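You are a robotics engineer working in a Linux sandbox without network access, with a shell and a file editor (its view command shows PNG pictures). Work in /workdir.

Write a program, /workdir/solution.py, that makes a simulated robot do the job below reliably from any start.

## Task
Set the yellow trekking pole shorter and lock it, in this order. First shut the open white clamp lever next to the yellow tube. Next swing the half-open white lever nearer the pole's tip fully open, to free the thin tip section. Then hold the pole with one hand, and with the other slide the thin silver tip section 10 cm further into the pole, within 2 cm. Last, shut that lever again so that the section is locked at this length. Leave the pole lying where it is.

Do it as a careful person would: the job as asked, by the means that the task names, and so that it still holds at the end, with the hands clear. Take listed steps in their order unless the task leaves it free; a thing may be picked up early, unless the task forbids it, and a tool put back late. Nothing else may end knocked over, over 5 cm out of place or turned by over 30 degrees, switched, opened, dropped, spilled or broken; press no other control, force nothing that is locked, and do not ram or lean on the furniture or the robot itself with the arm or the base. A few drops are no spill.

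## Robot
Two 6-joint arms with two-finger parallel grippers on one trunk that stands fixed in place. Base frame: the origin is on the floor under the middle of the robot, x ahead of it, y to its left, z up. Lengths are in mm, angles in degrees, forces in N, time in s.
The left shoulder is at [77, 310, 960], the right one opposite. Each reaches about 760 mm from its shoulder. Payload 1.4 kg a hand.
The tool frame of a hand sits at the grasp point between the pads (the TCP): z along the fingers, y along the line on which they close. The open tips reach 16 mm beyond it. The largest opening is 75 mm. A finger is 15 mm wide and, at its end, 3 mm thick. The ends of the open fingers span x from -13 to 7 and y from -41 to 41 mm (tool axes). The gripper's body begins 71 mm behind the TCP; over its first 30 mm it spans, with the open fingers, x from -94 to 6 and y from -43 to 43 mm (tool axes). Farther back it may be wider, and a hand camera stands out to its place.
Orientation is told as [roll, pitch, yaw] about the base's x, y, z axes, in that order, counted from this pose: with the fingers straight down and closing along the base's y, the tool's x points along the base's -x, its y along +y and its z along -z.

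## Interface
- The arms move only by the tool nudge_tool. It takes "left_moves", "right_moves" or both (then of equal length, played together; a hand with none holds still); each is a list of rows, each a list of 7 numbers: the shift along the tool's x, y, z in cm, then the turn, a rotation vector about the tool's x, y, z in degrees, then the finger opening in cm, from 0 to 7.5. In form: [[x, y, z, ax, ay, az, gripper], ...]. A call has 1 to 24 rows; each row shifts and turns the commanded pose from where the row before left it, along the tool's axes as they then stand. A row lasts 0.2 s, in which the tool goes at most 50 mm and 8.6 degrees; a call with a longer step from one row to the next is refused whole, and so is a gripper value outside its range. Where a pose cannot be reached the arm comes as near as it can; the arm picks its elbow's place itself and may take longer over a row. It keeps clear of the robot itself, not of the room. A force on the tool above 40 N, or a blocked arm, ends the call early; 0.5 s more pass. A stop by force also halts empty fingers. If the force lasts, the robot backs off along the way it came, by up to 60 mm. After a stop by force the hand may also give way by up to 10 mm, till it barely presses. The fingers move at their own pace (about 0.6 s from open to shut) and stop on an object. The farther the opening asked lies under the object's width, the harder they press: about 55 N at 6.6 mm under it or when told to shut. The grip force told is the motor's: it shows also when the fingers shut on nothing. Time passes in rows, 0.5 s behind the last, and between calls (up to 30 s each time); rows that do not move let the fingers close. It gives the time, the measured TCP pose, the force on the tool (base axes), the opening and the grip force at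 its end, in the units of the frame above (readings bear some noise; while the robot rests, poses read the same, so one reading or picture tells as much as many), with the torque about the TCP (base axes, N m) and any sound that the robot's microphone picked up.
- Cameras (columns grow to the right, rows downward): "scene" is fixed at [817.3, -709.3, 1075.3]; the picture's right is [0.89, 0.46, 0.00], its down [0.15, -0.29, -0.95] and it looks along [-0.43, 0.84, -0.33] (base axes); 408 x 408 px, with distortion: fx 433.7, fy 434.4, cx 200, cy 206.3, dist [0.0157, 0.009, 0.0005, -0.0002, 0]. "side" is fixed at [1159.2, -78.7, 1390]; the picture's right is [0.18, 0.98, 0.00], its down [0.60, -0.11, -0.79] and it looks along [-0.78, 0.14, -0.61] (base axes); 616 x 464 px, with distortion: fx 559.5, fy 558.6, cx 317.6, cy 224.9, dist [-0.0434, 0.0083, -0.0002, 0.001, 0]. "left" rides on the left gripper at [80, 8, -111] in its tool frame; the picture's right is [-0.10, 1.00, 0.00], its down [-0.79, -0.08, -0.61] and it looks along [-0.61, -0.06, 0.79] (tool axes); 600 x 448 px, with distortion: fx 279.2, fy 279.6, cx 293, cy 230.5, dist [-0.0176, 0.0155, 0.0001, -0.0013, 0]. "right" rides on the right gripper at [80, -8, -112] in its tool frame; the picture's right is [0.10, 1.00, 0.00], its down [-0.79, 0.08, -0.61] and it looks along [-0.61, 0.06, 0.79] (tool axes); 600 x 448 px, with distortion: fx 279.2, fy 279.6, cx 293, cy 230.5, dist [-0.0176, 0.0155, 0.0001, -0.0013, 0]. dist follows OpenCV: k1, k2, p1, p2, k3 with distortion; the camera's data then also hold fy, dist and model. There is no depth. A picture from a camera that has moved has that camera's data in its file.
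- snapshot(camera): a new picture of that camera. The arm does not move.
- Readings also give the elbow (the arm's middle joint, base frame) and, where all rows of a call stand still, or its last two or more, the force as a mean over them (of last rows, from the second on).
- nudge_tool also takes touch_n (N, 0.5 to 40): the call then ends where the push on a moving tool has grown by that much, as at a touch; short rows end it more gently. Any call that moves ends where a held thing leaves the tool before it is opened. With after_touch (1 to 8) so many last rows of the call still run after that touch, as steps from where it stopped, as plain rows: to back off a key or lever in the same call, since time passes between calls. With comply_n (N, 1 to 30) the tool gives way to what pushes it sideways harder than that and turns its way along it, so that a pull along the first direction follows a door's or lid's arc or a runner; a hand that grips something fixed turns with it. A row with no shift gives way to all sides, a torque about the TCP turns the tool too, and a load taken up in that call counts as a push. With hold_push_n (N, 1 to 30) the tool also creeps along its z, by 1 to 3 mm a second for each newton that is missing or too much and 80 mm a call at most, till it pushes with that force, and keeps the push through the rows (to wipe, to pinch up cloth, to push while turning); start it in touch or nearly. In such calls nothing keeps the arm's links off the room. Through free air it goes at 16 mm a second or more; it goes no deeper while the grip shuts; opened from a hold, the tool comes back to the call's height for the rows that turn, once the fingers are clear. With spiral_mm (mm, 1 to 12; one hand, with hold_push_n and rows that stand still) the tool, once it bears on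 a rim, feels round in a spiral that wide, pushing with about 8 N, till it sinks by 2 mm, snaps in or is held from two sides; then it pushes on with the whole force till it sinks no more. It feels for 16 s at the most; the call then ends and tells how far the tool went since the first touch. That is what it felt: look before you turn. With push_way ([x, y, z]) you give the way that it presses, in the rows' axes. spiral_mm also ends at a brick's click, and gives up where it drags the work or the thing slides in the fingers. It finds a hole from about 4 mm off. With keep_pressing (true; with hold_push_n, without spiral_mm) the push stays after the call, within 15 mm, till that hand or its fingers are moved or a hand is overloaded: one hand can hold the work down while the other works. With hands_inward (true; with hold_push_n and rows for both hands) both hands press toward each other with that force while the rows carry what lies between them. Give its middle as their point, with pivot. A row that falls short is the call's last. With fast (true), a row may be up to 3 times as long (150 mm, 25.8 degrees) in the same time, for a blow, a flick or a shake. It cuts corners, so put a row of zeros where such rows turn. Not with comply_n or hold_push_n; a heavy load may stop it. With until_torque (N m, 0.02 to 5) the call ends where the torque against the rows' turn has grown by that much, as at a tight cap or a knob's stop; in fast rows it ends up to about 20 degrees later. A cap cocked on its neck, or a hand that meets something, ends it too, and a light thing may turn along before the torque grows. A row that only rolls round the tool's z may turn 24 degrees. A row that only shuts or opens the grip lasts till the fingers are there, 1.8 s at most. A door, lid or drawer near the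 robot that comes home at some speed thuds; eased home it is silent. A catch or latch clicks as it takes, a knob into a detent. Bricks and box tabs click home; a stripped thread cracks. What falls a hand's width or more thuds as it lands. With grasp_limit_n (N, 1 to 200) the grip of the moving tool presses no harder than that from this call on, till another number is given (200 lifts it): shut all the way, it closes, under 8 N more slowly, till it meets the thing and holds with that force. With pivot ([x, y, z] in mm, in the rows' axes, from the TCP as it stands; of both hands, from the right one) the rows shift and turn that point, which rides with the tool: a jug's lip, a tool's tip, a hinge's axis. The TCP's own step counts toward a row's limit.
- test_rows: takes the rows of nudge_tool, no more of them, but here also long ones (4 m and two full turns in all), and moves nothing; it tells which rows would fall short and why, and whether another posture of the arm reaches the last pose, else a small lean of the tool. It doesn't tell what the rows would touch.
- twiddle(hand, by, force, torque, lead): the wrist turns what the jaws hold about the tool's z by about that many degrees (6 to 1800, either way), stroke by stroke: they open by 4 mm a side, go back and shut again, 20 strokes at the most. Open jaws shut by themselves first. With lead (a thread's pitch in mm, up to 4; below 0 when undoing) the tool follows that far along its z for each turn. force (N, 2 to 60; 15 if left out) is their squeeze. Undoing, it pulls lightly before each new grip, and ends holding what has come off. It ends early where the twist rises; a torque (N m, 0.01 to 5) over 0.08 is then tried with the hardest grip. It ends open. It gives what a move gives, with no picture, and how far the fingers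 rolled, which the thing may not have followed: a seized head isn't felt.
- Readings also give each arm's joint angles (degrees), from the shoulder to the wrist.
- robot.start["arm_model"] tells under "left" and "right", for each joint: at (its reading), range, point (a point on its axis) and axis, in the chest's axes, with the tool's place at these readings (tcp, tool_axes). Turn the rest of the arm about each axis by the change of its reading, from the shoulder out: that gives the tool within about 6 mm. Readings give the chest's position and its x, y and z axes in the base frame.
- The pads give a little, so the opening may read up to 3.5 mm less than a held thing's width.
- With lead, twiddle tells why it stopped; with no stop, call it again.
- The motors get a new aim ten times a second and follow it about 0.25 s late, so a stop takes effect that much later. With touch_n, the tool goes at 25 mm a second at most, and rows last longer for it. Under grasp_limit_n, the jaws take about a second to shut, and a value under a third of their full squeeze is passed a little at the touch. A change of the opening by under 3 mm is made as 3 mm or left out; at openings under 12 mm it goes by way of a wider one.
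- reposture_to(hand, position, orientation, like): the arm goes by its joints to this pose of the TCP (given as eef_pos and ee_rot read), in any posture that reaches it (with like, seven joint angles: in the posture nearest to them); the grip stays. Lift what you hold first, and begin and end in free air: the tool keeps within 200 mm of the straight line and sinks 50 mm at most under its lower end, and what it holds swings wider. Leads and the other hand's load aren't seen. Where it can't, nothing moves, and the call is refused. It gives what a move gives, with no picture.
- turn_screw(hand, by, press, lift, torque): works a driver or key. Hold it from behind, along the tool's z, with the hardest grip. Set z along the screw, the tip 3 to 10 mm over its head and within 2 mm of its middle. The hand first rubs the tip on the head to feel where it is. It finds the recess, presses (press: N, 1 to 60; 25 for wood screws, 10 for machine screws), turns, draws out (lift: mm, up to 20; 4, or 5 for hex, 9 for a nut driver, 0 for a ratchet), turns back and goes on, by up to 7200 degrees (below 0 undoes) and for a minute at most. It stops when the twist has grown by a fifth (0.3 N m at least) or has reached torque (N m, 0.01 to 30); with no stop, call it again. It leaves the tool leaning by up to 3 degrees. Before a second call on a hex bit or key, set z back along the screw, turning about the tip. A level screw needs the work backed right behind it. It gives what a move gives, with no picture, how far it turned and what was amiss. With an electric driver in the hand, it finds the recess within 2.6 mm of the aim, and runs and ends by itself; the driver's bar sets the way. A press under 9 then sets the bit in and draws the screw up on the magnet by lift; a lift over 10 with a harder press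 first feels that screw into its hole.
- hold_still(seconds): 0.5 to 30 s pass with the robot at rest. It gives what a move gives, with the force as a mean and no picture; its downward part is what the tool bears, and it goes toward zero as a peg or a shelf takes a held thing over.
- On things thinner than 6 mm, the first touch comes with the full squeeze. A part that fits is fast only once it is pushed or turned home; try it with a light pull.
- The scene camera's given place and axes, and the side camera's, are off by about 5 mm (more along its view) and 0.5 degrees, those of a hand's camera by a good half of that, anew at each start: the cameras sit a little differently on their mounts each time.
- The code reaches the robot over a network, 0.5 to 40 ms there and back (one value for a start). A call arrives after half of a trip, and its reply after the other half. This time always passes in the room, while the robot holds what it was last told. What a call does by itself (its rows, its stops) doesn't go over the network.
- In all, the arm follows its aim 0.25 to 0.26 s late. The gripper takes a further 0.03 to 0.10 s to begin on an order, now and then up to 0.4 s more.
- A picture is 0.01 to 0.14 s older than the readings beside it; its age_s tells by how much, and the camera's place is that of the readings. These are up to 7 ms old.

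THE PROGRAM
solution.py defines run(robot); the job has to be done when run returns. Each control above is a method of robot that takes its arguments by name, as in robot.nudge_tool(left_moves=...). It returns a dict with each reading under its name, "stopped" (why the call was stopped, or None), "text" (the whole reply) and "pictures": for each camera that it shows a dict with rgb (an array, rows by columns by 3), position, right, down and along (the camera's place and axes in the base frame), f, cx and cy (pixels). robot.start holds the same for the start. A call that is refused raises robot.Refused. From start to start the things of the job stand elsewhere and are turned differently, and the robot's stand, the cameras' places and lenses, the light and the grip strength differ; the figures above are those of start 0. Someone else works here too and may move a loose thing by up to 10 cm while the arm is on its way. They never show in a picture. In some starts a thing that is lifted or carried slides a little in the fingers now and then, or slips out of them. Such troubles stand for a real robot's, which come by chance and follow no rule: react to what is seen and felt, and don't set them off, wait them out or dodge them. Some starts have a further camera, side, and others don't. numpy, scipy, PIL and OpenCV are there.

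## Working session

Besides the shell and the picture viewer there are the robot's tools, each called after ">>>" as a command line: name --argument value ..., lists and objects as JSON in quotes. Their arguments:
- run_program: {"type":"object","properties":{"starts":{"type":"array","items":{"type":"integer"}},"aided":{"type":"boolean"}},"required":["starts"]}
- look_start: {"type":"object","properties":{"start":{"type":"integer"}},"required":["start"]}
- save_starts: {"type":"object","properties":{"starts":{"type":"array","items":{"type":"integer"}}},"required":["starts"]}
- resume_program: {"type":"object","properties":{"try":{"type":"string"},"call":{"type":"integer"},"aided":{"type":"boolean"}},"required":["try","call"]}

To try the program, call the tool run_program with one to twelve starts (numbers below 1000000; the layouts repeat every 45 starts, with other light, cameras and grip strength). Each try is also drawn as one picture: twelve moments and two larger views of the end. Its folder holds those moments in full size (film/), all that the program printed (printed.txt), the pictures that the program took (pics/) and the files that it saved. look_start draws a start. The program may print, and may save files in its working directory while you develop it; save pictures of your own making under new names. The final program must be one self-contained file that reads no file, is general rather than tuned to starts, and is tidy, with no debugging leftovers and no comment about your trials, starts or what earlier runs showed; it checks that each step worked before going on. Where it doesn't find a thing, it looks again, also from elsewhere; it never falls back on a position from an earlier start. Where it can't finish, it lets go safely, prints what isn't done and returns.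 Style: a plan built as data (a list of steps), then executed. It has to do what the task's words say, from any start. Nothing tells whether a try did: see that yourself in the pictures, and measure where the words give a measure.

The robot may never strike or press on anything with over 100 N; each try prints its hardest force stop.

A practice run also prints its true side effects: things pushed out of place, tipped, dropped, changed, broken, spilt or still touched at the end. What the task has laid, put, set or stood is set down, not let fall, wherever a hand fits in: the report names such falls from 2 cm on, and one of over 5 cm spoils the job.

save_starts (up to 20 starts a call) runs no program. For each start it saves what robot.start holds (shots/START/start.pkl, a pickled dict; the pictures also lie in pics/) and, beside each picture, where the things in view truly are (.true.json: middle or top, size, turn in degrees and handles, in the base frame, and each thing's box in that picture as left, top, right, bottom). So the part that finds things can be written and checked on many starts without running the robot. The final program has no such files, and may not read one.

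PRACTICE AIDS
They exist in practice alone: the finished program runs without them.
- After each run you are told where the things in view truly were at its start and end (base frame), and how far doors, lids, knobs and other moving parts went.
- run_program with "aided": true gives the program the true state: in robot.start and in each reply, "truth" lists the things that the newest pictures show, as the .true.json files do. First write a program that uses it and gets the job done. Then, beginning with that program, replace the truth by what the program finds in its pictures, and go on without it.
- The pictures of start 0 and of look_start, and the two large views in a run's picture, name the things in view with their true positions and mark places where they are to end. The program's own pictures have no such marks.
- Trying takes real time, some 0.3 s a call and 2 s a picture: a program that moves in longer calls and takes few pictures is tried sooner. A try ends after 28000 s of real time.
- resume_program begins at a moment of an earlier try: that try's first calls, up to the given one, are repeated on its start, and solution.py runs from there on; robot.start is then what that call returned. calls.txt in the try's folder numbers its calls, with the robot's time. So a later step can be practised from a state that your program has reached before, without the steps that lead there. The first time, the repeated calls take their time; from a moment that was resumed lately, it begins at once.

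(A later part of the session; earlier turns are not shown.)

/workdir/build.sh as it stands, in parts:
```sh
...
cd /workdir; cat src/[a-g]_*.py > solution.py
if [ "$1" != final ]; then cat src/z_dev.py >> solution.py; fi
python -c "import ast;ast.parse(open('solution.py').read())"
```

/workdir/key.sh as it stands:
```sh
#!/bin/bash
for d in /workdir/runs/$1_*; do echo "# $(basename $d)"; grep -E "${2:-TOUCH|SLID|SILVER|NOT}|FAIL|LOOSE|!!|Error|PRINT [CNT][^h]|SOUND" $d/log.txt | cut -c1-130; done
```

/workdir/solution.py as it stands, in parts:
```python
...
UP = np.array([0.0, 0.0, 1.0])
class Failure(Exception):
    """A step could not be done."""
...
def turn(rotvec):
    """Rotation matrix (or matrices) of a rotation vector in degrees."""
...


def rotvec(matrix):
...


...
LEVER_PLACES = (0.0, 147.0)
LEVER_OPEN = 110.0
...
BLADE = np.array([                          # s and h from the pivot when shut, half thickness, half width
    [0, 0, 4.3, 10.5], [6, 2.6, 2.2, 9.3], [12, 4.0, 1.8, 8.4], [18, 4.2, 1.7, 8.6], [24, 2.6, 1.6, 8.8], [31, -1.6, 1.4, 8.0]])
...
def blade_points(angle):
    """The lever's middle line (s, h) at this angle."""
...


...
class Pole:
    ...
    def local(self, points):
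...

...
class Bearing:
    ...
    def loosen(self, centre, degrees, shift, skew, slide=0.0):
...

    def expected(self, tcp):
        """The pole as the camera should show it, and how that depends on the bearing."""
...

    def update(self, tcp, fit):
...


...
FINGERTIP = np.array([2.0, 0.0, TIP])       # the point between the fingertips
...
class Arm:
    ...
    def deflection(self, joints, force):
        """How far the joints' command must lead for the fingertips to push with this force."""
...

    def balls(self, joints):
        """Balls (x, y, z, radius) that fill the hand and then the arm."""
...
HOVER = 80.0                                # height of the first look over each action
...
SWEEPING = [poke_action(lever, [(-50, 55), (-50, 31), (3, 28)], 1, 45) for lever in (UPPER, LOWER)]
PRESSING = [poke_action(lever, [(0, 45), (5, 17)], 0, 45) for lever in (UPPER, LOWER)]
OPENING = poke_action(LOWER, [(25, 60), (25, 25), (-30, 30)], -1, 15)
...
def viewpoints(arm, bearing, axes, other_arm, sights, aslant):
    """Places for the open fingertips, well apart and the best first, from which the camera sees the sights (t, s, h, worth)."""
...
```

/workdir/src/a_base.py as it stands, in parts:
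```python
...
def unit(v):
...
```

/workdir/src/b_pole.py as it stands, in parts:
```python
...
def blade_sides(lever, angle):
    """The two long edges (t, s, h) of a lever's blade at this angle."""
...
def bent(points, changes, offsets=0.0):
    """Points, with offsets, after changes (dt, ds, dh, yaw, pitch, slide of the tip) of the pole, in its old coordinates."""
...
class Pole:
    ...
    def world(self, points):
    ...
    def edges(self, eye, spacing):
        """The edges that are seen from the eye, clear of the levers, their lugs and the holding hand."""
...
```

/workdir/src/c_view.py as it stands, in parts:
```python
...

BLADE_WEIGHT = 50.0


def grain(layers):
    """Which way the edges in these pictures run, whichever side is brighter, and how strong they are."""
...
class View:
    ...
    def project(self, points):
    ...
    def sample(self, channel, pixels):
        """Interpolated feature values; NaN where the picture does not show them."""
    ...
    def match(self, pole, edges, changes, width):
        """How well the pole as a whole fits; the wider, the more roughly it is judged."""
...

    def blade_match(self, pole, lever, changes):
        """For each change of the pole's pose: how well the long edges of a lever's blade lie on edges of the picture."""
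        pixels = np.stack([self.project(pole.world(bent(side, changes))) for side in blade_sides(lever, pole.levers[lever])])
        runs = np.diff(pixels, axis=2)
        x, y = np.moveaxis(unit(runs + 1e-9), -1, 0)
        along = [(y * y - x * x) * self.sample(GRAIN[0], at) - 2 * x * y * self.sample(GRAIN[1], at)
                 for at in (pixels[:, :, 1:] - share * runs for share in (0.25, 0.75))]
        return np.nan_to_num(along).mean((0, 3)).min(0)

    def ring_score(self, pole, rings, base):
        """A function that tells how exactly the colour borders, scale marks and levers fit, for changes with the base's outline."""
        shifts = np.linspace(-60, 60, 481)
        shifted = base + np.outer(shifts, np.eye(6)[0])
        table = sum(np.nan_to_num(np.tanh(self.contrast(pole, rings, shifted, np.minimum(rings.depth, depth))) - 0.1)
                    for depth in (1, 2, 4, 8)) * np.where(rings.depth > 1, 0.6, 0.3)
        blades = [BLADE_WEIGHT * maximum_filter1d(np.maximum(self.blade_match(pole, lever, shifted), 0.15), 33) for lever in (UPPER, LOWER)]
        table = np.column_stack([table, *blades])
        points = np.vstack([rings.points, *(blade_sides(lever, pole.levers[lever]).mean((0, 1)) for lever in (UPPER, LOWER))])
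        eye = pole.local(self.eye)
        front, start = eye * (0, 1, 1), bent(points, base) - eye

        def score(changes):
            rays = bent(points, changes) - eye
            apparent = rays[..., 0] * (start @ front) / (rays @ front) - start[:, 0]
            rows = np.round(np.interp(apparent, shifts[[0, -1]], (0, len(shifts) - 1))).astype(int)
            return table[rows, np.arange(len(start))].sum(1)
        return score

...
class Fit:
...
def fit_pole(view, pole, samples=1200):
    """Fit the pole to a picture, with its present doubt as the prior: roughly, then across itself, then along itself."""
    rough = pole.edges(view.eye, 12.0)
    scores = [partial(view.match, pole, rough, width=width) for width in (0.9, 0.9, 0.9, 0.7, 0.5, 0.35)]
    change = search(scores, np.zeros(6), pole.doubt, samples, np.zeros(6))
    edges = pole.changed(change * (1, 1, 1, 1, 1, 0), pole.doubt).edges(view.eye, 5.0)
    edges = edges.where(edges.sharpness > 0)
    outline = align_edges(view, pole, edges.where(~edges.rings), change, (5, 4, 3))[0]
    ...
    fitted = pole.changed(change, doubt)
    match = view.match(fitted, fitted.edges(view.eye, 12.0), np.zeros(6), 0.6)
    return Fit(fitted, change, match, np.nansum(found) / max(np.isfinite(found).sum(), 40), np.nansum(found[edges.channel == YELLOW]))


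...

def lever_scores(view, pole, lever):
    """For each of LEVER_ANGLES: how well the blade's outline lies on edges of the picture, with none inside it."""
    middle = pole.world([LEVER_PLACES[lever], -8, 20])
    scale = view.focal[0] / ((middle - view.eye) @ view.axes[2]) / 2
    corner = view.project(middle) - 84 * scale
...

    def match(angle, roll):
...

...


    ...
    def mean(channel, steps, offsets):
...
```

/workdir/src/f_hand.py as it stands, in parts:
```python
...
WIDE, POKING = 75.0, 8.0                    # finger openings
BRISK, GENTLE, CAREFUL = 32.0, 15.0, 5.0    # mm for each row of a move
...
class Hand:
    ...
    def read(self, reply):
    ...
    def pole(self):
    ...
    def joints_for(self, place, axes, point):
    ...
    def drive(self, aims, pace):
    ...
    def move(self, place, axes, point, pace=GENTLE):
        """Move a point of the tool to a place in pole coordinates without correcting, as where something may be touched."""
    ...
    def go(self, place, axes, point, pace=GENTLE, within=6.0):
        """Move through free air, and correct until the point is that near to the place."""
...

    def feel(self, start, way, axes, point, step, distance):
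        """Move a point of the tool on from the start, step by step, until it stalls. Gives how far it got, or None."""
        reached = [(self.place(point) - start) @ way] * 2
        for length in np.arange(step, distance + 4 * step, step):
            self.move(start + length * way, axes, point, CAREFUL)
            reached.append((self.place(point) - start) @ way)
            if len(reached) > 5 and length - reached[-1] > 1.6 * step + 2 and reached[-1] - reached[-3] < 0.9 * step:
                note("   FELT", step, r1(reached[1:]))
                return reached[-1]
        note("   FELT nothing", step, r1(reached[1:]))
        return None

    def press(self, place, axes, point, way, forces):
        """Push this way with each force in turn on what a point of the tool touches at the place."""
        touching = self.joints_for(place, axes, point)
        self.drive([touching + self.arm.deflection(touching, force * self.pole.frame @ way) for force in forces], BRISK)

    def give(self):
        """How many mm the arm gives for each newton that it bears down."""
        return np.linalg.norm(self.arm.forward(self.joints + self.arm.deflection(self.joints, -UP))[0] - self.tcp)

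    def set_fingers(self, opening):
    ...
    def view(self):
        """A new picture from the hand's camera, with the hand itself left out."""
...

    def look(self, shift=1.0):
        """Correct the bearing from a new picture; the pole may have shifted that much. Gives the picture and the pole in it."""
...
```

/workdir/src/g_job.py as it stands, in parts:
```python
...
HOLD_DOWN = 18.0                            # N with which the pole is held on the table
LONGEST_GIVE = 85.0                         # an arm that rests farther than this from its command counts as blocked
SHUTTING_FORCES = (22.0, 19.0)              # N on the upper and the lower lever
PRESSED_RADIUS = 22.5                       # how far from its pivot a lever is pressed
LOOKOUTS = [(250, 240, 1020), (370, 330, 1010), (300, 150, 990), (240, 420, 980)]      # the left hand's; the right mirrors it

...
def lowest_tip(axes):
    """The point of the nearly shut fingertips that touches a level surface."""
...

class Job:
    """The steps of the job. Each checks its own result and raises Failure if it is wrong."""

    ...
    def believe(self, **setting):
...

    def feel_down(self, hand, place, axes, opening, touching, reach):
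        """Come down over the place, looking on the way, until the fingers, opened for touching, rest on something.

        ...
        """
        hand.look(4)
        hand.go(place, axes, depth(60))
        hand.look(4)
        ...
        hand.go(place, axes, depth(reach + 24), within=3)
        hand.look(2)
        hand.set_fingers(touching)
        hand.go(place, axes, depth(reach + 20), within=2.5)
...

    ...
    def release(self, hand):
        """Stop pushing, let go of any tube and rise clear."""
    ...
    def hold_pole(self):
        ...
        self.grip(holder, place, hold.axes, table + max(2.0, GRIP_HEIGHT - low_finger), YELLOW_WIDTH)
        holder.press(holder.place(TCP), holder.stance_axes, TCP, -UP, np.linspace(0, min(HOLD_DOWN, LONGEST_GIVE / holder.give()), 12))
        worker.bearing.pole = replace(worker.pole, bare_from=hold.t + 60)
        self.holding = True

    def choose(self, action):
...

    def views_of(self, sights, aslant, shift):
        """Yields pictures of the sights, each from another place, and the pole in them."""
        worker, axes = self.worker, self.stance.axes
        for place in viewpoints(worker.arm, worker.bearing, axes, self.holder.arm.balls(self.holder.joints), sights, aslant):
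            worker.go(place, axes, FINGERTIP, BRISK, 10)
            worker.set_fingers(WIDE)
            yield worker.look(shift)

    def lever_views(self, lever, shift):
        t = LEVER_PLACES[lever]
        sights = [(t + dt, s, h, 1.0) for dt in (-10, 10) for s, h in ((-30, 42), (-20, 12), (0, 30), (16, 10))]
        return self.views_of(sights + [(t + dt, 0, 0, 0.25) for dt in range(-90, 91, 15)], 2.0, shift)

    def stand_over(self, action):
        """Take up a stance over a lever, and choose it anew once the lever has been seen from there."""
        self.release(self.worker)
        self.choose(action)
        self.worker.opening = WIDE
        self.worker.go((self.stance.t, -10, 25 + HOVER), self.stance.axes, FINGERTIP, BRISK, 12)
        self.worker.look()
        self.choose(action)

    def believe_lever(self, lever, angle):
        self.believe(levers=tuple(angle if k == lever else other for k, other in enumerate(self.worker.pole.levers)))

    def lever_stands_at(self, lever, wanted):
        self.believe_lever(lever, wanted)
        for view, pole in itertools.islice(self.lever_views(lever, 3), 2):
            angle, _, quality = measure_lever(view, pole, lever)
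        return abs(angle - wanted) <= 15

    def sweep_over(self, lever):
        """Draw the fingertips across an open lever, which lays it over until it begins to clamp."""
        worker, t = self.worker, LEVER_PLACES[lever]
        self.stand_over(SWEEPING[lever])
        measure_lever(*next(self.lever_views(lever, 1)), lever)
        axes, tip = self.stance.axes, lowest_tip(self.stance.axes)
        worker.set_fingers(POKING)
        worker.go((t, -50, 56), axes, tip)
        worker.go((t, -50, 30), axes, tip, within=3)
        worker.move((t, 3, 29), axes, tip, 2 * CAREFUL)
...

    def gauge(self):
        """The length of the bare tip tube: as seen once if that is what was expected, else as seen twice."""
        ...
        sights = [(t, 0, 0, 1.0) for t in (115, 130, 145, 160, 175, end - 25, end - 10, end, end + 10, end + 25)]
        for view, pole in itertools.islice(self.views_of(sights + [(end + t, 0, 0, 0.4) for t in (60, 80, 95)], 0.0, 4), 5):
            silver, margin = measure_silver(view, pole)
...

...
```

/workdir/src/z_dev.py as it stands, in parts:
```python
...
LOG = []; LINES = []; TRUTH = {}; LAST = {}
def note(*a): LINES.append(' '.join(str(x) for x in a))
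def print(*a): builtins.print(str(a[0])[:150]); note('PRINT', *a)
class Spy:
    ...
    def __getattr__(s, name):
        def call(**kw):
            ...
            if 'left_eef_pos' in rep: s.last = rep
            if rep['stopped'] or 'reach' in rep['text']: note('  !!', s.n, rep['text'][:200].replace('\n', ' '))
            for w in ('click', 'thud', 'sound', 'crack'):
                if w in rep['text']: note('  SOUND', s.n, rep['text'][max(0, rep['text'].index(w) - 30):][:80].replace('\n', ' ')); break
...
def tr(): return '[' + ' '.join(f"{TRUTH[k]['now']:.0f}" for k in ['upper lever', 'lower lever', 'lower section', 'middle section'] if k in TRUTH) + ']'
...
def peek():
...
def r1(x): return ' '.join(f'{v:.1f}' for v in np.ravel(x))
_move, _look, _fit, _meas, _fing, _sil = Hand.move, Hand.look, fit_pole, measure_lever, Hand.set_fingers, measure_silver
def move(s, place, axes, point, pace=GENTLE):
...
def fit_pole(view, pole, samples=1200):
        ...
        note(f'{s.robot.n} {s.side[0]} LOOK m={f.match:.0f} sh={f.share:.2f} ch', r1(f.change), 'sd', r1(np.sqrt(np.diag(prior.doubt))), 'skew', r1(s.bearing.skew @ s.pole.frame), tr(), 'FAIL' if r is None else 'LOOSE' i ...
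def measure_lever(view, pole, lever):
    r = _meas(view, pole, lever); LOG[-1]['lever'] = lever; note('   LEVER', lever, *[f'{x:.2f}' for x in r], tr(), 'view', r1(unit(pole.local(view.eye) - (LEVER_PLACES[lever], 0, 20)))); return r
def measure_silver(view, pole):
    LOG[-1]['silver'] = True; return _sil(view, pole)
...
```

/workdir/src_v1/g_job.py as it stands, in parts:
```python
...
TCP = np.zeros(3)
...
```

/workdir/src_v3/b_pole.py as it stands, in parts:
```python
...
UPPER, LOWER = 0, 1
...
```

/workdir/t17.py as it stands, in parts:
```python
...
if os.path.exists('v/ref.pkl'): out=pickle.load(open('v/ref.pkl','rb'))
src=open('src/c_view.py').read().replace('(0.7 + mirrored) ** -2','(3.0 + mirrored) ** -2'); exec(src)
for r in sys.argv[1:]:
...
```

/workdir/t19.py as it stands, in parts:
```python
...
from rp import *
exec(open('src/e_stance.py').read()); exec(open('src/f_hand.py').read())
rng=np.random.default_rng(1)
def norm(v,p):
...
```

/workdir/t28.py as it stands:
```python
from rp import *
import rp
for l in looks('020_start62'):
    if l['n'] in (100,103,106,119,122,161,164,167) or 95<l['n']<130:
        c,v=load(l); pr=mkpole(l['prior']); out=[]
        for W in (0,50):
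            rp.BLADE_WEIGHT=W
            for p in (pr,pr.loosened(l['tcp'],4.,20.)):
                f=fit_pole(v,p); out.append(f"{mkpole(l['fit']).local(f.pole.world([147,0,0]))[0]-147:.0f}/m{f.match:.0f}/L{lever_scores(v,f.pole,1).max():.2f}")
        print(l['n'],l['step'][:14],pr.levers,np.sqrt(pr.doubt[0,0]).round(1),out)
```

View /workdir/v/m1.png

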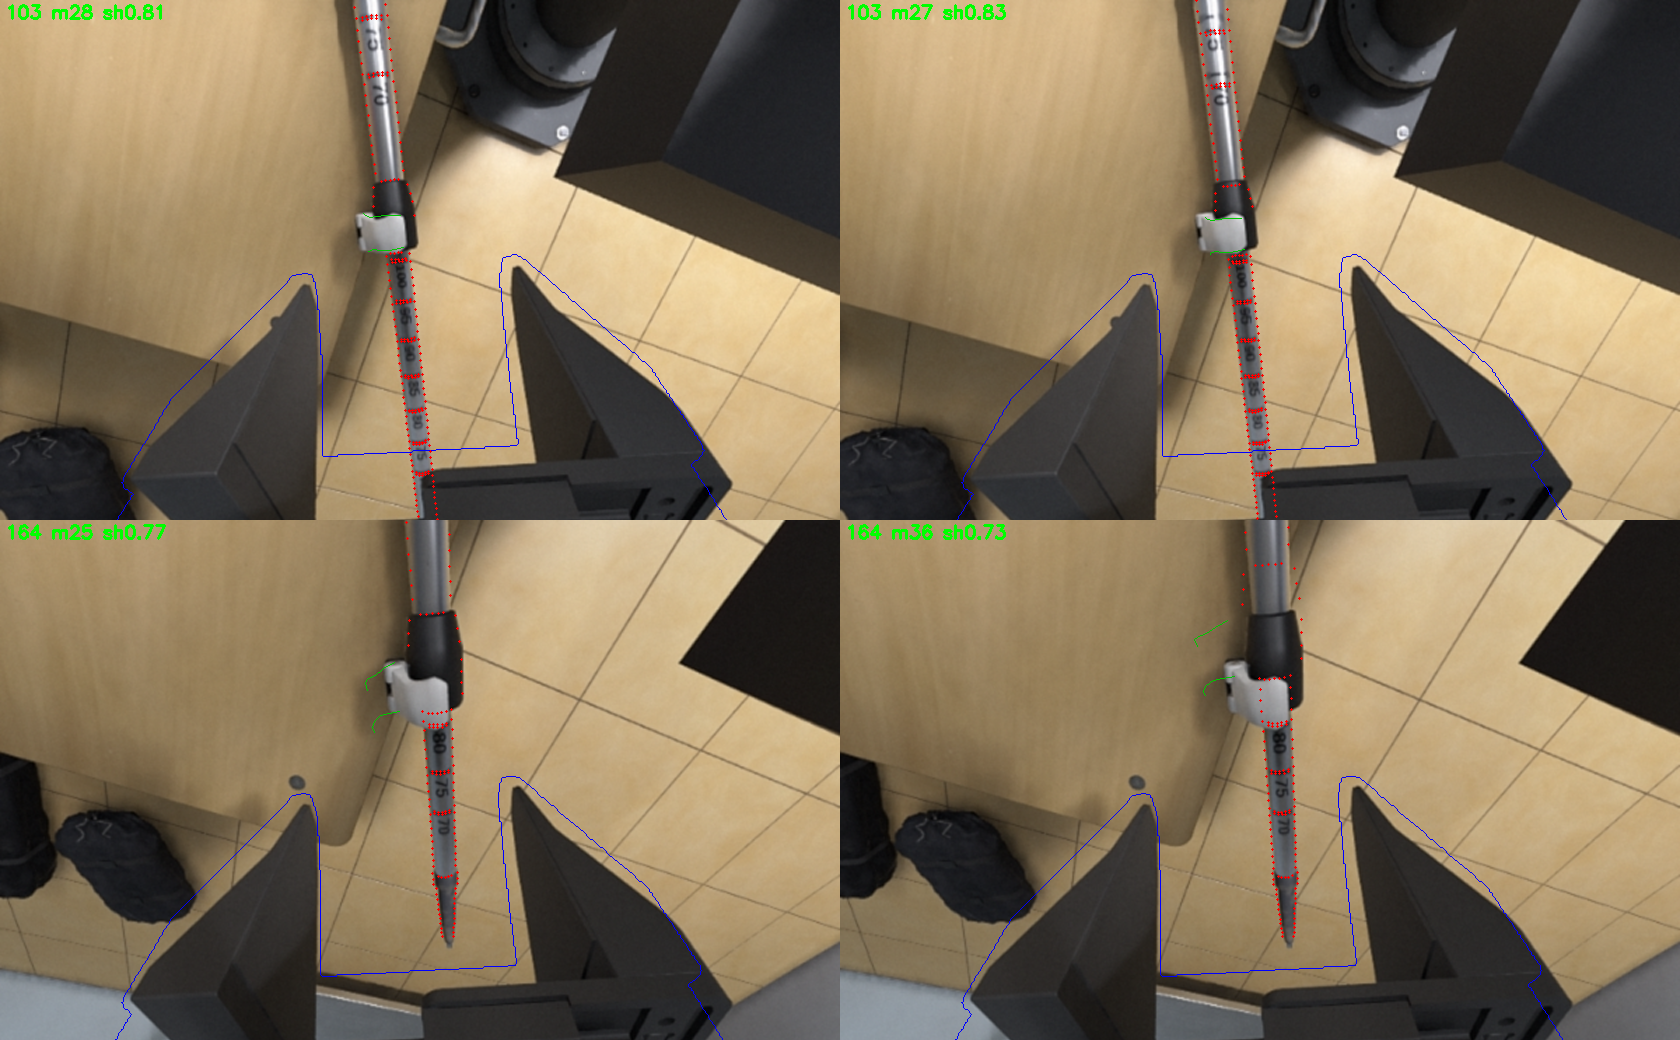

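```bash
cd /workdir && export OMP_NUM_THREADS=1 && python - <<'E'
p='src/c_view.py'; s=open(p).read()
old=s[s.index("    def blade_match("):s.index("    def ring_score(")]
new='''    def blade_scores(self, pole, changes):
        """For changes that shift the pole along itself in fine steps: how well each lever's long edges fit there or nearby."""
        scores = []
        for lever, angle in enumerate(pole.levers):
            pixels = np.stack([self.project(pole.world(bent(side, changes))) for side in blade_sides(lever, angle)])
            runs = np.diff(pixels, axis=2)
            x, y = np.moveaxis(unit(runs + 1e-9), -1, 0)
            along = [(y * y - x * x) * self.sample(GRAIN[0], at) - 2 * x * y * self.sample(GRAIN[1], at)
                     for at in (pixels[:, :, 1:] - share * runs for share in (0.25, 0.75))]
            scores.append(np.nan_to_num(along).mean((0, 3)).min(0))
        return 50 * maximum_filter1d(np.maximum(np.transpose(scores) - 0.15, 0), 33, axis=0)

'''
s=s.replace(old,new)
s=s.replace('''        blades = [BLADE_WEIGHT * maximum_filter1d(np.maximum(self.blade_match(pole, lever, shifted), 0.15), 33) for lever in (UPPER, LOWER)]
        table = np.column_stack([table, *blades])
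''','''        table = np.hstack([table, self.blade_scores(pole, shifted)])
''')
s=s.replace('''BLADE_WEIGHT = 50.0


''','')
s=s.replace('''    match = view.match(fitted, fitted.edges(view.eye, 12.0), np.zeros(6), 0.6)
''','''    match = view.match(fitted, fitted.edges(view.eye, 12.0), np.zeros(6), 0.6)
    match += view.blade_scores(fitted, np.outer(np.linspace(-3, 3, 13), np.eye(6)[0]))[6].sum()
''')
open(p,'w').write(s)
E
sed -i 's/for W in (0,50)/for W in (50,)/' t28.py; python t28.py | head -8
./key.sh 020 "PRESS|FELT|SWEPT|==" | awk '/start69|start48|start70|start71/{p=1} /start46|start62/{p=0} p' | grep -v "== take\|== let\|== slide\|== open" | cut -c1-110 | head -120
```

```text
97 shut the upper (0.0, 55.0) 5.7 ['-0/m87/L0.52', '4/m85/L0.50']
99 shut the upper (0.0, 55.0) 5.6 ['-0/m61/L0.11', '4/m58/L0.12']
103 open the lower (0.0, 55.0) 15.9 ['22/m44/L0.51', '24/m43/L0.47']
106 open the lower (0.0, 55.0) 11.4 ['24/m40/L0.46', '25/m46/L0.45']
120 open the lower (0.0, 110.0) 3.9 ['0/m24/L0.25', '25/m20/L0.47']
122 open the lower (0.0, 110.0) 6.7 ['26/m37/L0.46', '26/m33/L0.45']
125 slide the tip  (0.0, 110.0) 18.1 ['-0/m48/L0.55', '0/m48/L0.55']
127 slide the tip  (0.0, 110.0) 8.7 ['-0/m30/L0.00', '-0/m30/L0.00']
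# 020_start48
   FELT 5.0 0.2 4.2 5.9 6.4 6.5
== shut the upper lever 20
   SWEPT 2.6 -7.1 30.4 [44 60 200 100]
   FELT 3.0 -0.0 1.0 7.3 7.8 9.1 10.1 10.6
   PRESS -4.5 -3.5 31.4 [43 60 200 100]
   PRESS -1.4 -6.8 29.6 [42 60 200 100]
   PRESS -0.4 -6.9 26.3 [37 60 200 100]
   PRESS 0.4 -6.9 25.3 [37 60 200 100]
   PRESS 4.7 -13.2 20.1 [30 60 200 100]
PRINT Could not shut the upper lever: the fingertips slid off the lever
   FELT 5.0 -0.8 2.6 9.2 13.0 17.8 20.4 20.6 20.9
== shut the upper lever 90
   SWEPT 1.5 -2.5 28.0 [30 60 200 100]
   FELT 3.0 -0.8 4.4 6.6 8.1 13.0 14.5 15.2 15.1 16.7
   PRESS -4.4 -2.9 25.3 [30 60 200 100]
   PRESS -2.7 -3.5 24.5 [30 60 200 100]
   PRESS 7.2 -8.1 18.9 [30 60 200 100]
   PRESS 8.2 -10.9 14.6 [29 60 200 100]
PRINT Could not shut the upper lever: the fingertips slid off the lever
   FELT 5.0 -0.7 2.2 7.2 7.4 7.6
== shut the upper lever 159
   SWEPT 0.3 -1.5 28.3 [29 60 200 100]
   FELT 3.0 0.1 2.5 7.9 9.3 13.1 14.2 15.8 16.3 16.4
   PRESS -2.7 -2.6 25.6 [29 60 200 100]
   PRESS -2.5 -2.6 25.2 [29 60 200 100]
   PRESS -1.9 -2.6 24.0 [28 60 200 100]
   PRESS -2.6 -0.9 22.9 [26 60 200 100]
   PRESS -1.7 2.3 17.1 [-0 60 200 100]
   FELT 3.0 0.3 3.6 4.6 11.0 14.4 15.9 16.0 16.1 15.6
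   PRESS -2.4 0.1 16.4 [-0 60 200 100]
   PRESS -1.9 1.6 14.2 [-0 60 200 100]
   PRESS -2.6 0.3 16.0 [-0 60 200 100]
246 l LOOK m=30 sh=0.71 ch 0.0 -9.1 -0.4 -1.7 -0.3 -0.3 sd 21.6 25.7 25.7 4.1 4.1 1.7 skew 1.8 -0.8 -0.4 [-0 1
   FELT 5.0 0.9 3.4 7.5 13.4 18.9 20.3 20.9 21.3
== shut the lower lever 287
   SWEPT -2.6 -8.2 32.9 [-0 40 104 100]
   FELT 3.0 0.5 5.1 7.1 7.3 8.4 8.6 9.0
   PRESS 0.3 -1.2 33.0 [-0 40 104 100]
   PRESS 2.7 -0.4 31.8 [-0 37 104 100]
   PRESS 2.7 1.3 29.3 [-0 32 104 100]
   PRESS 2.3 3.7 24.2 [-0 23 104 100]
   PRESS 2.6 6.6 18.1 [-0 -0 104 100]
   FELT 3.0 0.0 3.0 6.1 8.8 13.2 13.2 13.6 13.7
   PRESS 0.7 3.3 18.3 [-0 -0 104 100]
   PRESS 0.8 3.9 17.1 [-0 -0 104 100]
   PRESS 0.3 3.0 18.7 [-0 -0 104 100]
# 020_start69
   FELT 5.0 2.0 3.1 7.6 10.9 11.4 11.8
== shut the upper lever 23
   SWEPT 1.2 3.3 28.1 [38 60 200 100]
   FELT 3.0 -2.0 2.9 7.1 9.2 11.3 11.8 12.2 12.5
   PRESS -1.6 -4.4 29.5 [38 60 200 100]
   PRESS -1.4 -3.4 28.7 [38 60 200 100]
   PRESS -1.9 -3.4 27.6 [38 60 200 100]
   PRESS -3.1 -2.0 24.7 [31 60 200 100]
   PRESS -1.6 1.4 17.5 [-0 60 200 100]
   FELT 3.0 -0.9 0.4 0.5 3.2 5.7 8.8 12.5 13.1 15.0
   PRESS 0.5 -0.6 17.0 [-0 60 200 100]
   PRESS -0.3 1.8 14.8 [-0 60 200 100]
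   PRESS -0.1 3.3 15.9 [-0 60 200 100]
   FELT 5.0 0.9 5.8 9.1 15.2 18.2 19.8 20.8 21.2
== shut the lower lever 156
   SWEPT 0.0 1.1 30.9 [-0 39 107 100]
   FELT 3.0 1.3 0.3 2.7 8.9 11.9 12.9 13.6 15.0 16.3
   PRESS -1.5 -8.2 25.7 [-0 39 107 100]
   PRESS -1.7 -8.1 24.9 [-0 39 107 100]
   PRESS -2.0 -7.7 23.8 [-0 39 107 100]
   PRESS -1.6 -8.8 21.5 [-0 39 107 100]
   PRESS -2.1 -10.8 21.6 [-0 31 107 100]
PRINT Could not shut the lower lever: the fingertips slid off the lever
   FELT 5.0 0.7 5.4 9.0 11.5 11.7 12.4
== shut the lower lever 226
   SWEPT -0.7 -1.2 25.7 [-0 31 107 100]
   FELT 3.0 -0.9 2.1 1.2 5.7 7.8 11.6 12.7 14.0
   PRESS -0.1 -2.5 28.0 [-0 31 107 100]
   PRESS 0.4 -1.2 26.8 [-0 31 107 100]
   PRESS 0.2 -0.7 25.8 [-0 31 107 100]
   PRESS 0.2 -0.3 24.8 [-0 31 107 100]
   PRESS 1.4 2.7 19.6 [-0 -0 107 100]
   FELT 3.0 -0.2 -1.2 3.4 3.5 5.6 10.9 14.2 14.8 15.2
   PRESS -1.5 -3.1 16.8 [-0 -0 107 100]
   PRESS 1.1 -1.0 14.8 [-0 -0 107 100]
   PRESS 1.1 -4.3 16.9 [-0 -0 107 100]
# 020_start70
   FELT 5.0 1.0 -0.4 4.8 10.0 13.6 15.1 16.4
== shut the upper lever 25
   SWEPT 0.4 -9.0 26.0 [43 60 200 100]
   FELT 3.0 1.3 2.5 5.8 6.2 9.3 13.8 13.7 14.7 15.3
   PRESS -4.2 -2.2 26.7 [40 60 200 100]
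   PRESS -3.7 -1.5 25.7 [36 60 200 100]
   PRESS -3.3 -1.5 24.1 [36 60 200 100]
   PRESS -3.1 -1.3 22.3 [34 60 200 100]
   PRESS -3.0 1.6 17.6 [2 60 200 100]
   FELT 3.0 1.0 0.9 4.3 6.6 13.0 15.3 15.4 15.8 16.0
   PRESS -3.6 0.4 16.0 [2 60 200 100]
   PRESS -2.3 -1.8 13.6 [2 60 200 100]
   PRESS -3.1 -1.5 15.5 [-0 60 200 100]
   FELT nothing 5.0 -0.1 4.9 10.0 14.1 19.0 20.5 23.1 27.5 31.6 36.5 40.6
PRINT Could not slide the tip section in: the left hand felt nothing under it
   FELT 5.0 1.5 1.5 6.4 8.8 10.4 11.5
   FELT nothing 5.0 0.2 4.7 9.6 14.8 19.1 20.4 23.3 28.2 32.1 37.7 41.7
PRINT Could not slide the tip section in: the left hand felt nothing under it
   FELT 5.0 -1.3 -1.0 7.7 9.4 10.8 12.3
   FELT 5.0 0.4 3.4 8.1 13.1 17.7 22.9 27.3 28.2 29.0
== shut the lower lever 272
   SWEPT -0.8 -4.9 27.7 [-0 34 108 100]
   FELT 3.0 -0.3 2.0 4.8 8.5 10.9 13.5 13.8 14.4 14.7
   PRESS -2.6 -0.9 27.3 [-0 33 108 100]
   PRESS -2.5 -0.1 27.2 [-0 33 108 100]
   PRESS -1.7 -0.2 26.8 [-0 32 108 100]
   PRESS -1.7 1.2 24.0 [-0 27 108 100]
   PRESS 2.3 5.2 15.8 [-0 -0 108 100]
   FELT 3.0 0.6 5.9 7.2 10.0 13.1 15.7 16.0 16.3 16.7
   PRESS 2.6 3.4 15.3 [-0 -0 108 100]
   PRESS 2.7 4.0 14.1 [-0 -0 108 100]
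   PRESS 2.5 2.0 15.5 [-0 -0 108 100]
# 020_start71
   FELT 5.0 -0.4 7.1 11.3 11.5 12.1 12.4
== shut the upper lever 22
```

```bash
cd /workdir && awk '/== shut the lower lever 156/{p=1} /Could not shut the lower/{p=0} p' runs/020_start69/log.txt | cut -d'|' -f1-3 | tail -28; awk '/== shut the upper lever 90/{p=1} /== shut the upper lever 159/{p=0} p' runs/020_start48/log.txt | cut -d'|' -f1-3 | grep -A22 "SWEPT" | cut -c1-120
```

```text
  166 l to 147.0 -1.9 50.0 | at 147.2 2.1 42.7 | F 1.3 5.7 -1.5 
  167 l to 147.0 7.4 59.0 | at 147.8 10.7 55.5 | F 0.8 9.5 1.9 
  168 l to 147.8 10.7 95.0 | at 147.9 11.5 94.2 | F 0.3 -3.3 -1.4 
  169 l fingers 75 -> 74.9
   STANCE 147.0 c 3.5 x 1.0 -0.2 0.2 z 0.0 -0.6 -0.8
  170 l to 147.0 -10.0 105.0 | at 146.6 -8.3 103.2 | F 1.5 9.8 0.1 
171 l LOOK m=17 sh=0.80 ch -1.9 0.4 -1.7 0.2 -0.1 0.2 sd 4.8 5.6 5.3 1.2 1.3 1.8 skew 1.4 -2.9 -0.3 [-0 39 107 100] 
   STANCE 147.0 c 3.5 x 1.0 -0.2 0.2 z 0.0 -0.6 -0.8
  172 l to 209.0 12.0 83.8 | at 209.4 11.2 83.3 | F -0.5 -8.7 -1.1 
173 l LOOK m=48 sh=0.72 ch 1.5 -0.3 0.4 -0.1 -0.0 0.2 sd 3.3 4.8 4.8 0.9 1.1 1.7 skew 1.4 -3.1 -0.4 [-0 39 107 100] 
   LEVER 1 65.00 1.64 0.00 [-0 39 107 100] view 0.6 0.3 0.8
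  174 l fingers 8 -> 7.4
  175 l to 147.0 -1.0 52.0 | at 147.3 -0.3 56.1 | F 1.1 8.7 1.4 
  176 l to 147.0 -1.0 42.0 | at 148.1 0.6 40.7 | F 1.8 7.8 0.8 
  177 l to 147.0 -1.0 39.0 | at 146.9 -3.2 41.7 | F 0.9 3.9 2.2 
  178 l to 147.0 -1.0 36.0 | at 147.1 -3.2 39.3 | F 0.5 2.2 1.2 
  179 l to 147.0 -1.0 33.0 | at 146.7 -1.5 33.1 | F 2.3 10.4 1.8 
  180 l to 147.0 -1.0 30.0 | at 146.8 -1.8 30.1 | F 1.1 6.7 2.7 
  181 l to 147.0 -1.0 27.0 | at 145.9 -3.5 29.1 | F 2.4 10.1 3.1 
  182 l to 147.0 -1.0 24.0 | at 145.8 -5.2 28.4 | F 1.0 5.4 2.9 
  183 l to 147.0 -1.0 21.0 | at 145.8 -6.8 27.0 | F 0.3 5.8 2.4 
  184 l to 147.0 -1.0 18.0 | at 145.5 -8.2 25.7 | F 1.1 5.4 2.3 
   FELT 3.0 1.3 0.3 2.7 8.9 11.9 12.9 13.6 15.0 16.3
   PRESS -1.5 -8.2 25.7 [-0 39 107 100]
   PRESS -1.7 -8.1 24.9 [-0 39 107 100]
   PRESS -2.0 -7.7 23.8 [-0 39 107 100]
   PRESS -1.6 -8.8 21.5 [-0 39 107 100]
   PRESS -2.1 -10.8 21.6 [-0 31 107 100]
   SWEPT 1.5 -2.5 28.0 [30 60 200 100]
  101 l to 1.5 -5.5 50.0 | at 5.1 -2.2 41.1 | F -1.3 -0.4 -4.1 
  102 l to 7.8 0.6 58.1 | at 9.1 2.0 55.2 | F -2.8 -2.2 0.5 
  103 l to 9.1 2.0 95.0 | at 10.8 3.3 89.6 | F -0.5 -0.3 -2.6 
  104 l fingers 75 -> 74.5
   STANCE 0.0 c 2.5 x 0.0 0.9 -0.4 z -0.4 -0.4 -0.8
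  105 l to 0.0 -10.0 105.0 | at 0.8 -9.6 109.0 | F 6.6 6.4 -0.7 
106 l LOOK m=42 sh=0.87 ch 0.7 -0.7 -0.4 0.2 0.1 -0.0 sd 4.7 4.9 4.0 1.3 1.5 1.7 skew 0.2 -1.8 -2.1 [30 60 200 100] 
   STANCE 0.0 c 2.5 x 0.0 0.9 -0.4 z -0.4 -0.4 -0.8
  107 l to 38.0 -24.0 75.6 | at 38.0 -25.2 67.8 | F -7.9 -8.2 -2.3 
108 l LOOK m=60 sh=0.83 ch -1.7 0.6 0.8 -0.3 -0.3 0.0 sd 3.1 3.6 3.4 0.9 1.2 2.2 skew 0.3 -1.9 -2.0 [30 60 200 100] 
   LEVER 0 50.00 -0.24 0.00 [30 60 200 100] view 0.5 0.5 0.7
  109 l fingers 8 -> 8.6
  110 l to 0.0 -1.0 52.0 | at 0.7 -0.3 57.2 | F 6.8 4.3 0.1 
  111 l to 0.0 -1.0 42.0 | at -4.5 -3.9 47.5 | F -0.5 -1.2 0.7 
  112 l to 0.0 -1.0 42.0 | at 2.3 1.5 37.3 | F -4.5 -3.6 -0.2 
  113 l to 0.0 -1.0 42.0 | at 0.4 -1.5 42.8 | F -1.6 -1.7 0.1 
  114 l to 0.0 -1.0 39.0 | at -0.0 -0.9 37.6 | F -6.7 -5.7 -0.2 
  115 l to 0.0 -1.0 36.0 | at 0.0 -0.3 35.4 | F 1.2 1.6 1.2 
  116 l to 0.0 -1.0 33.0 | at 0.2 -0.7 33.9 | F 9.7 7.6 2.4 
  117 l to 0.0 -1.0 30.0 | at 1.4 1.2 29.0 | F 3.7 3.4 0.9 
  118 l to 0.0 -1.0 27.0 | at 1.0 1.1 27.5 | F 3.3 2.9 1.8 
  119 l to 0.0 -1.0 24.0 | at -0.2 0.1 26.8 | F 7.8 6.9 3.5 
```

```bash
cd /workdir && cp -r src src_v4 && python - <<'E'
p='src/f_hand.py'; s=open(p).read()
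old=s[s.index("    def feel("):s.index("    def give(")]
new='''    def feel(self, start, way, axes, point, step, distance):
        """Move a point of the tool on from the start, step by step, until it is held back. Gives how far it got, or None."""
        lags = [(start - self.place(point)) @ way]
        for length in np.arange(step, distance + 4 * step, step):
            self.move(start + length * way, axes, point, CAREFUL)
            lags.append(length - (self.place(point) - start) @ way)
            if len(lags) > 4:
                stalled = lags[-1] > 1.6 * step + 2 and lags[-1] - lags[-3] > 1.1 * step
                if stalled or lags[-1] - min(lags[2:]) > max(5.5, 4 * self.give()):
                    note("   FELT", step, r1(step * np.arange(len(lags)) - lags), "" if stalled else "SOFT")
                    return length - lags[-1]
        note("   FELT nothing", step, r1(step * np.arange(len(lags)) - lags))
        return None

    def press(self, place, axes, point, forces):
        """Push with each force (t, s, h) in turn on what a point of the tool touches at the place."""
        touching = self.joints_for(place, axes, point)
        self.drive([touching + self.arm.deflection(touching, self.pole.frame @ force) for force in forces], BRISK)

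'''
s=s.replace(old,new)
old=s[s.index("    def look("):]
new='''    def look(self, shift):
        """Correct the bearing from a new picture; the pole may have shifted that much. Gives the picture and the pole in it, or None."""
        if self.last_look is not None:
            moved = np.linalg.norm(self.tcp - self.last_look[0])
            turned = np.linalg.norm(rotvec(self.axes @ self.last_look[1].T))
            self.bearing.loosen(self.tcp, 0.3 + 0.1 * shift, shift + 0.025 * moved + min(0.1 * turned, 8),
                                0.4 + 0.004 * moved + min(0.04 * turned, 3), 1.5)
        self.last_look = self.tcp, self.axes
        view = self.view()
        loose = copy(self.bearing)
        loose.loosen(self.tcp, 4.0, 20.0, 0.5)
        fit, loose_fit = (fit_pole(view, bearing.expected(self.tcp)[0]) for bearing in (self.bearing, loose))
        bearing, fit = (loose, loose_fit) if loose_fit.match > 1.2 * fit.match + 5 else (self.bearing, fit)
        if fit.share < 0.35 or fit.match < 5:
            return None
        self.bearing = bearing
        self.bearing.update(self.tcp, fit)
        return view, fit.pole
'''
s=s.replace(old,new)
open(p,'w').write(s)

p='src/g_job.py'; s=open(p).read()
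s=s.replace('''PRESSED_RADIUS = 22.5                       # how far from its pivot a lever is pressed
''','''LAID_OVER = 50.0                            # from this angle down a lever can be pressed from above
''')
s=s.replace('''    def feel_down(self''','''    def look(self, hand, shift):
        """A look with a hand's camera. A held pole stays put, so then a poor picture is merely passed over."""
        seen = hand.look(shift)
        if seen is None and not self.holding:
            raise Failure(f"the {hand.side} camera does not show the pole where it should be")
        return seen

    def feel_down(self''')
s=s.replace("        hand.look(4)\n","        self.look(hand, 4)\n").replace("        hand.look(2)\n","        self.look(hand, 2)\n")
s=s.replace('''        holder.press(holder.place(TCP), holder.stance_axes, TCP, -UP, np.linspace(0, min(HOLD_DOWN, LONGEST_GIVE / holder.give()), 12))
''','''        force = min(HOLD_DOWN, LONGEST_GIVE / holder.give())
        holder.press(holder.place(TCP), holder.stance_axes, TCP, np.linspace(0, -force * UP, 12))
''')
old=s[s.index("    def views_of("):s.index("    def gauge(")]
new='''    def views_of(self, sights, aslant, shift):
        """Yields a few pictures of the sights, each from another place, and the pole in them."""
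        worker, axes = self.worker, self.stance.axes
        places = viewpoints(worker.arm, worker.bearing, axes, self.holder.arm.balls(self.holder.joints), sights, aslant)
        for place in itertools.islice(places, 5):
            worker.go(place, axes, FINGERTIP, BRISK, 10)
            worker.set_fingers(WIDE)
            seen = self.look(worker, shift)
            if seen is not None:
                yield seen

    def believe_lever(self, lever, angle):
        self.believe(levers=tuple(angle if k == lever else other for k, other in enumerate(self.worker.pole.levers)))

    def see_lever(self, lever, shift):
        """The angle of a lever, from the first picture that shows it clearly; the hand then knows where it is, too."""
        t = LEVER_PLACES[lever]
        sights = [(t + dt, s, h, 1.0) for dt in (-10, 10) for s, h in ((-30, 42), (-20, 12), (0, 30), (16, 10))]
        for view, pole in self.views_of(sights + [(t + dt, 0, 0, 0.25) for dt in range(-90, 91, 15)], 2.0, shift):
            scores = lever_scores(view, pole, lever)
            if scores.max() > 0.25:
                self.believe_lever(lever, LEVER_ANGLES[np.argmax(scores)])
                return self.worker.pole.levers[lever]
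        raise Failure("the lever is not seen where it should be")

    def stand_over(self, lever, action):
        """Take up a stance over a lever, choose it anew after a look from there, and give the lever's angle."""
        self.release(self.worker)
        self.choose(action)
        self.worker.opening = WIDE
        self.worker.go((self.stance.t, -10, 25 + HOVER), self.stance.axes, FINGERTIP, BRISK, 12)
        self.look(self.worker, 1)
        self.choose(action)
        return self.see_lever(lever, 1)

    def sweep_over(self, lever):
        """Draw the fingertips across an open lever, which lays it over until it begins to clamp."""
        worker, t = self.worker, LEVER_PLACES[lever]
        axes, tip = self.stance.axes, lowest_tip(self.stance.axes)
        worker.set_fingers(POKING)
        worker.go((t, -50, 56), axes, tip)
        worker.go((t, -50, 30), axes, tip, within=3)
        worker.move((t, 3, 29), axes, tip, 2 * CAREFUL)
        note("   SWEPT", r1(worker.place(tip) - (t, 0, 0)), peek())
        worker.move(worker.place(tip) * (1, 1, 0) + (0, -3, 50), axes, tip)
        self.believe_lever(lever, 40.0)

    def bear_on_blade(self, lever, tip):
        """Follow a lever down with light forces, square to its blade, and press it home. Gives whether the tip stayed on it."""
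        worker, t, axes, most = self.worker, LEVER_PLACES[lever], self.stance.axes, SHUTTING_FORCES[lever]
        home = np.array([0.25 * axes[0, 2], 0.25 * min(axes[1, 2], 0) - 0.1, -1])
        for forces in ([1, 2], [3, 4], [5, 6], [*np.linspace(8, most, 6), most, most], [14, 8, 4, 3, 3]):
            dt, s, h = worker.place(tip) - (t, 0, 0)
            note("   PRESS", r1([dt, s, h]), peek())
            if abs(dt) > 11 or not -10 < s < 15 or h < 7:
                return False
            square = np.array([home[0], np.interp(h, (18, 28), (home[1], 0.3)), -1])
            worker.press((t, np.clip(pressed_spot(h), s - 3, s + 3), h), axes, tip,
                         [force * (square + (home - square) * (force / most) ** 2) for force in forces])
        return True

    def press_down(self, lever):
        """Feel for a lever that is laid over or shut, press it home and rise again. Gives whether it bore the whole force."""
        worker, t, angle = self.worker, LEVER_PLACES[lever], self.worker.pole.levers[lever]
        axes, tip = self.stance.axes, lowest_tip(self.stance.axes)
        height = np.interp(0, *blade_points(angle).T) + BLADE[-2, 2]
        way = turn((angle / 2, 0, 0)) @ -UP
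        start = (t, pressed_spot(height), height) - 14 * way
        worker.set_fingers(POKING)
        worker.go(start * (1, 1, 0) + 54 * UP, axes, tip)
        worker.go(start, axes, tip, within=2.5)
        pressed = worker.feel(start, way, axes, tip, 3.0, 22.0) is not None and self.bear_on_blade(lever, tip)
        place = worker.place(tip)
        note("   PRESSED", r1(place - (t, 0, 0)), pressed, peek())
        worker.move(place + 3 * UP, axes, tip)
        worker.move(place * (1, 1, 0) + 54 * UP, axes, tip)
        if pressed:
            self.believe_lever(lever, 0.0)
        return pressed

    def shut_lever(self, lever):
        """Lay the lever over, then press it until it has borne the whole force twice and is seen to be shut."""
        if self.stand_over(lever, SWEEPING[lever]) > LAID_OVER:
            self.sweep_over(lever)
        angle, presses = self.stand_over(lever, PRESSING[lever]), 0
        for _ in range(5):
            if angle > LAID_OVER:
                raise Failure("the lever did not swing over")
            presses += self.press_down(lever)
            angle = self.see_lever(lever, 3)
            if presses >= 2 and angle <= (5 if presses < 4 else 10):
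                return
        raise Failure("the lever does not shut")

    def swing_open(self, lever):
        """Reach under the end of a half-open lever and push it back lightly against its stop."""
        worker, t, axes = self.worker, LEVER_PLACES[lever], self.stance.axes
        worker.set_fingers(POKING)
        worker.go((t, 25, 60), axes, FINGERTIP)
        worker.go((t, 25, 25), axes, FINGERTIP, within=3)
        for s, h in ((4, 25), (-10, 30), (-22, 31)):
            worker.move((t, s, h), axes, FINGERTIP, CAREFUL)
        note("   OPEN", r1(worker.place(FINGERTIP) - (t, 0, 0)), r1(axes[:, 0]), peek())
        worker.press((t, worker.place(FINGERTIP)[1], 30), axes, FINGERTIP, np.outer([1, 2, 3, 4, 5, 5], (0, -1, 0.1)))
        note("   OPEN", r1(worker.place(FINGERTIP) - (t, 0, 0)), peek())
        worker.move((t, -4, 36), axes, FINGERTIP)
        worker.move((t, 0, 60), axes, FINGERTIP)
        self.believe_lever(lever, LEVER_OPEN)

    def open_lever(self, lever):
        self.stand_over(lever, OPENING)
        for leeway in (5, 5, 10):
            self.swing_open(lever)
            if self.see_lever(lever, 3) >= LEVER_OPEN - leeway:
                return
        raise Failure("the lever does not open fully")

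'''
s=s.replace(old,new)
s=s.replace("for view, pole in itertools.islice(self.views_of(sights + [(end + t, 0, 0, 0.4) for t in (60, 80, 95)], 0.0, 4), 5):","for view, pole in self.views_of(sights + [(end + t, 0, 0, 0.4) for t in (60, 80, 95)], 0.0, 4):")
s=s.replace('''class Job:''','''def pressed_spot(height):
    """Where across the pole a lever's blade is level and far from its pivot, while it stands that high."""
    return np.interp(height, (18, 30), (2.5, 0.0))


class Job:''')
open(p,'w').write(s)

p='src/z_dev.py'; s=open(p).read()
s=s.replace("Hand.look, fit_pole, measure_lever,","Hand.look, fit_pole, lever_scores,")
old=s[s.index("def measure_lever("):s.index("def measure_silver(")]
new='''def lever_scores(view, pole, lever):
    r = _meas(view, pole, lever); LOG[-1]['lever'] = lever; note('   LEVER', lever, LEVER_ANGLES[np.argmax(r)], f'{r.max():.2f}', tr(), 'view', r1(unit(pole.local(view.eye) - (LEVER_PLACES[lever], 0, 20)))); return r
'''
s=s.replace(old,new)
s=s.replace("rep['text'][:200].replace('\\n', ' '))","rep['text'][:420].replace('\\n', ' '))")
open(p,'w').write(s)
E
./build.sh && echo 'PEEK = True' >> solution.py && grep -n "measure_lever\|lever_views\|PRESSED_RADIUS\|blade_match" solution.py; python -c "
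exec(open('solution.py').read())
for a in (0,10,30,40,50): 
    h=np.interp(0, *blade_points(a).T) + BLADE[-2, 2]; w=turn((a/2,0,0))@-UP; print(a,h,w.round(2),((0,pressed_spot(h),h)-14*w).round(1))"
```

```text
0
10
30
40
50
```

```bash
cd /workdir && python -c "
exec(open('solution.py').read())
for a in (0,10,30,40,50): 
    h=np.interp(0, *blade_points(a).T) + BLADE[-2, 2]; w=turn((a/2,0,0))@-UP; builtins.print(a,h.round(1),w.round(2),((0,pressed_spot(h),h)-14*w).round(1))"
```

```text
0 17.8 [ 0.  0. -1.] [ 0.   2.5 31.8]
10 20.8 [ 0.    0.09 -1.  ] [ 0.   0.7 34.8]
30 27.3 [ 0.    0.26 -0.97] [ 0.  -3.1 40.8]
40 31.1 [ 0.    0.34 -0.94] [ 0.  -4.8 44.3]
50 35.0 [ 0.    0.42 -0.91] [ 0.  -5.9 47.7]
```

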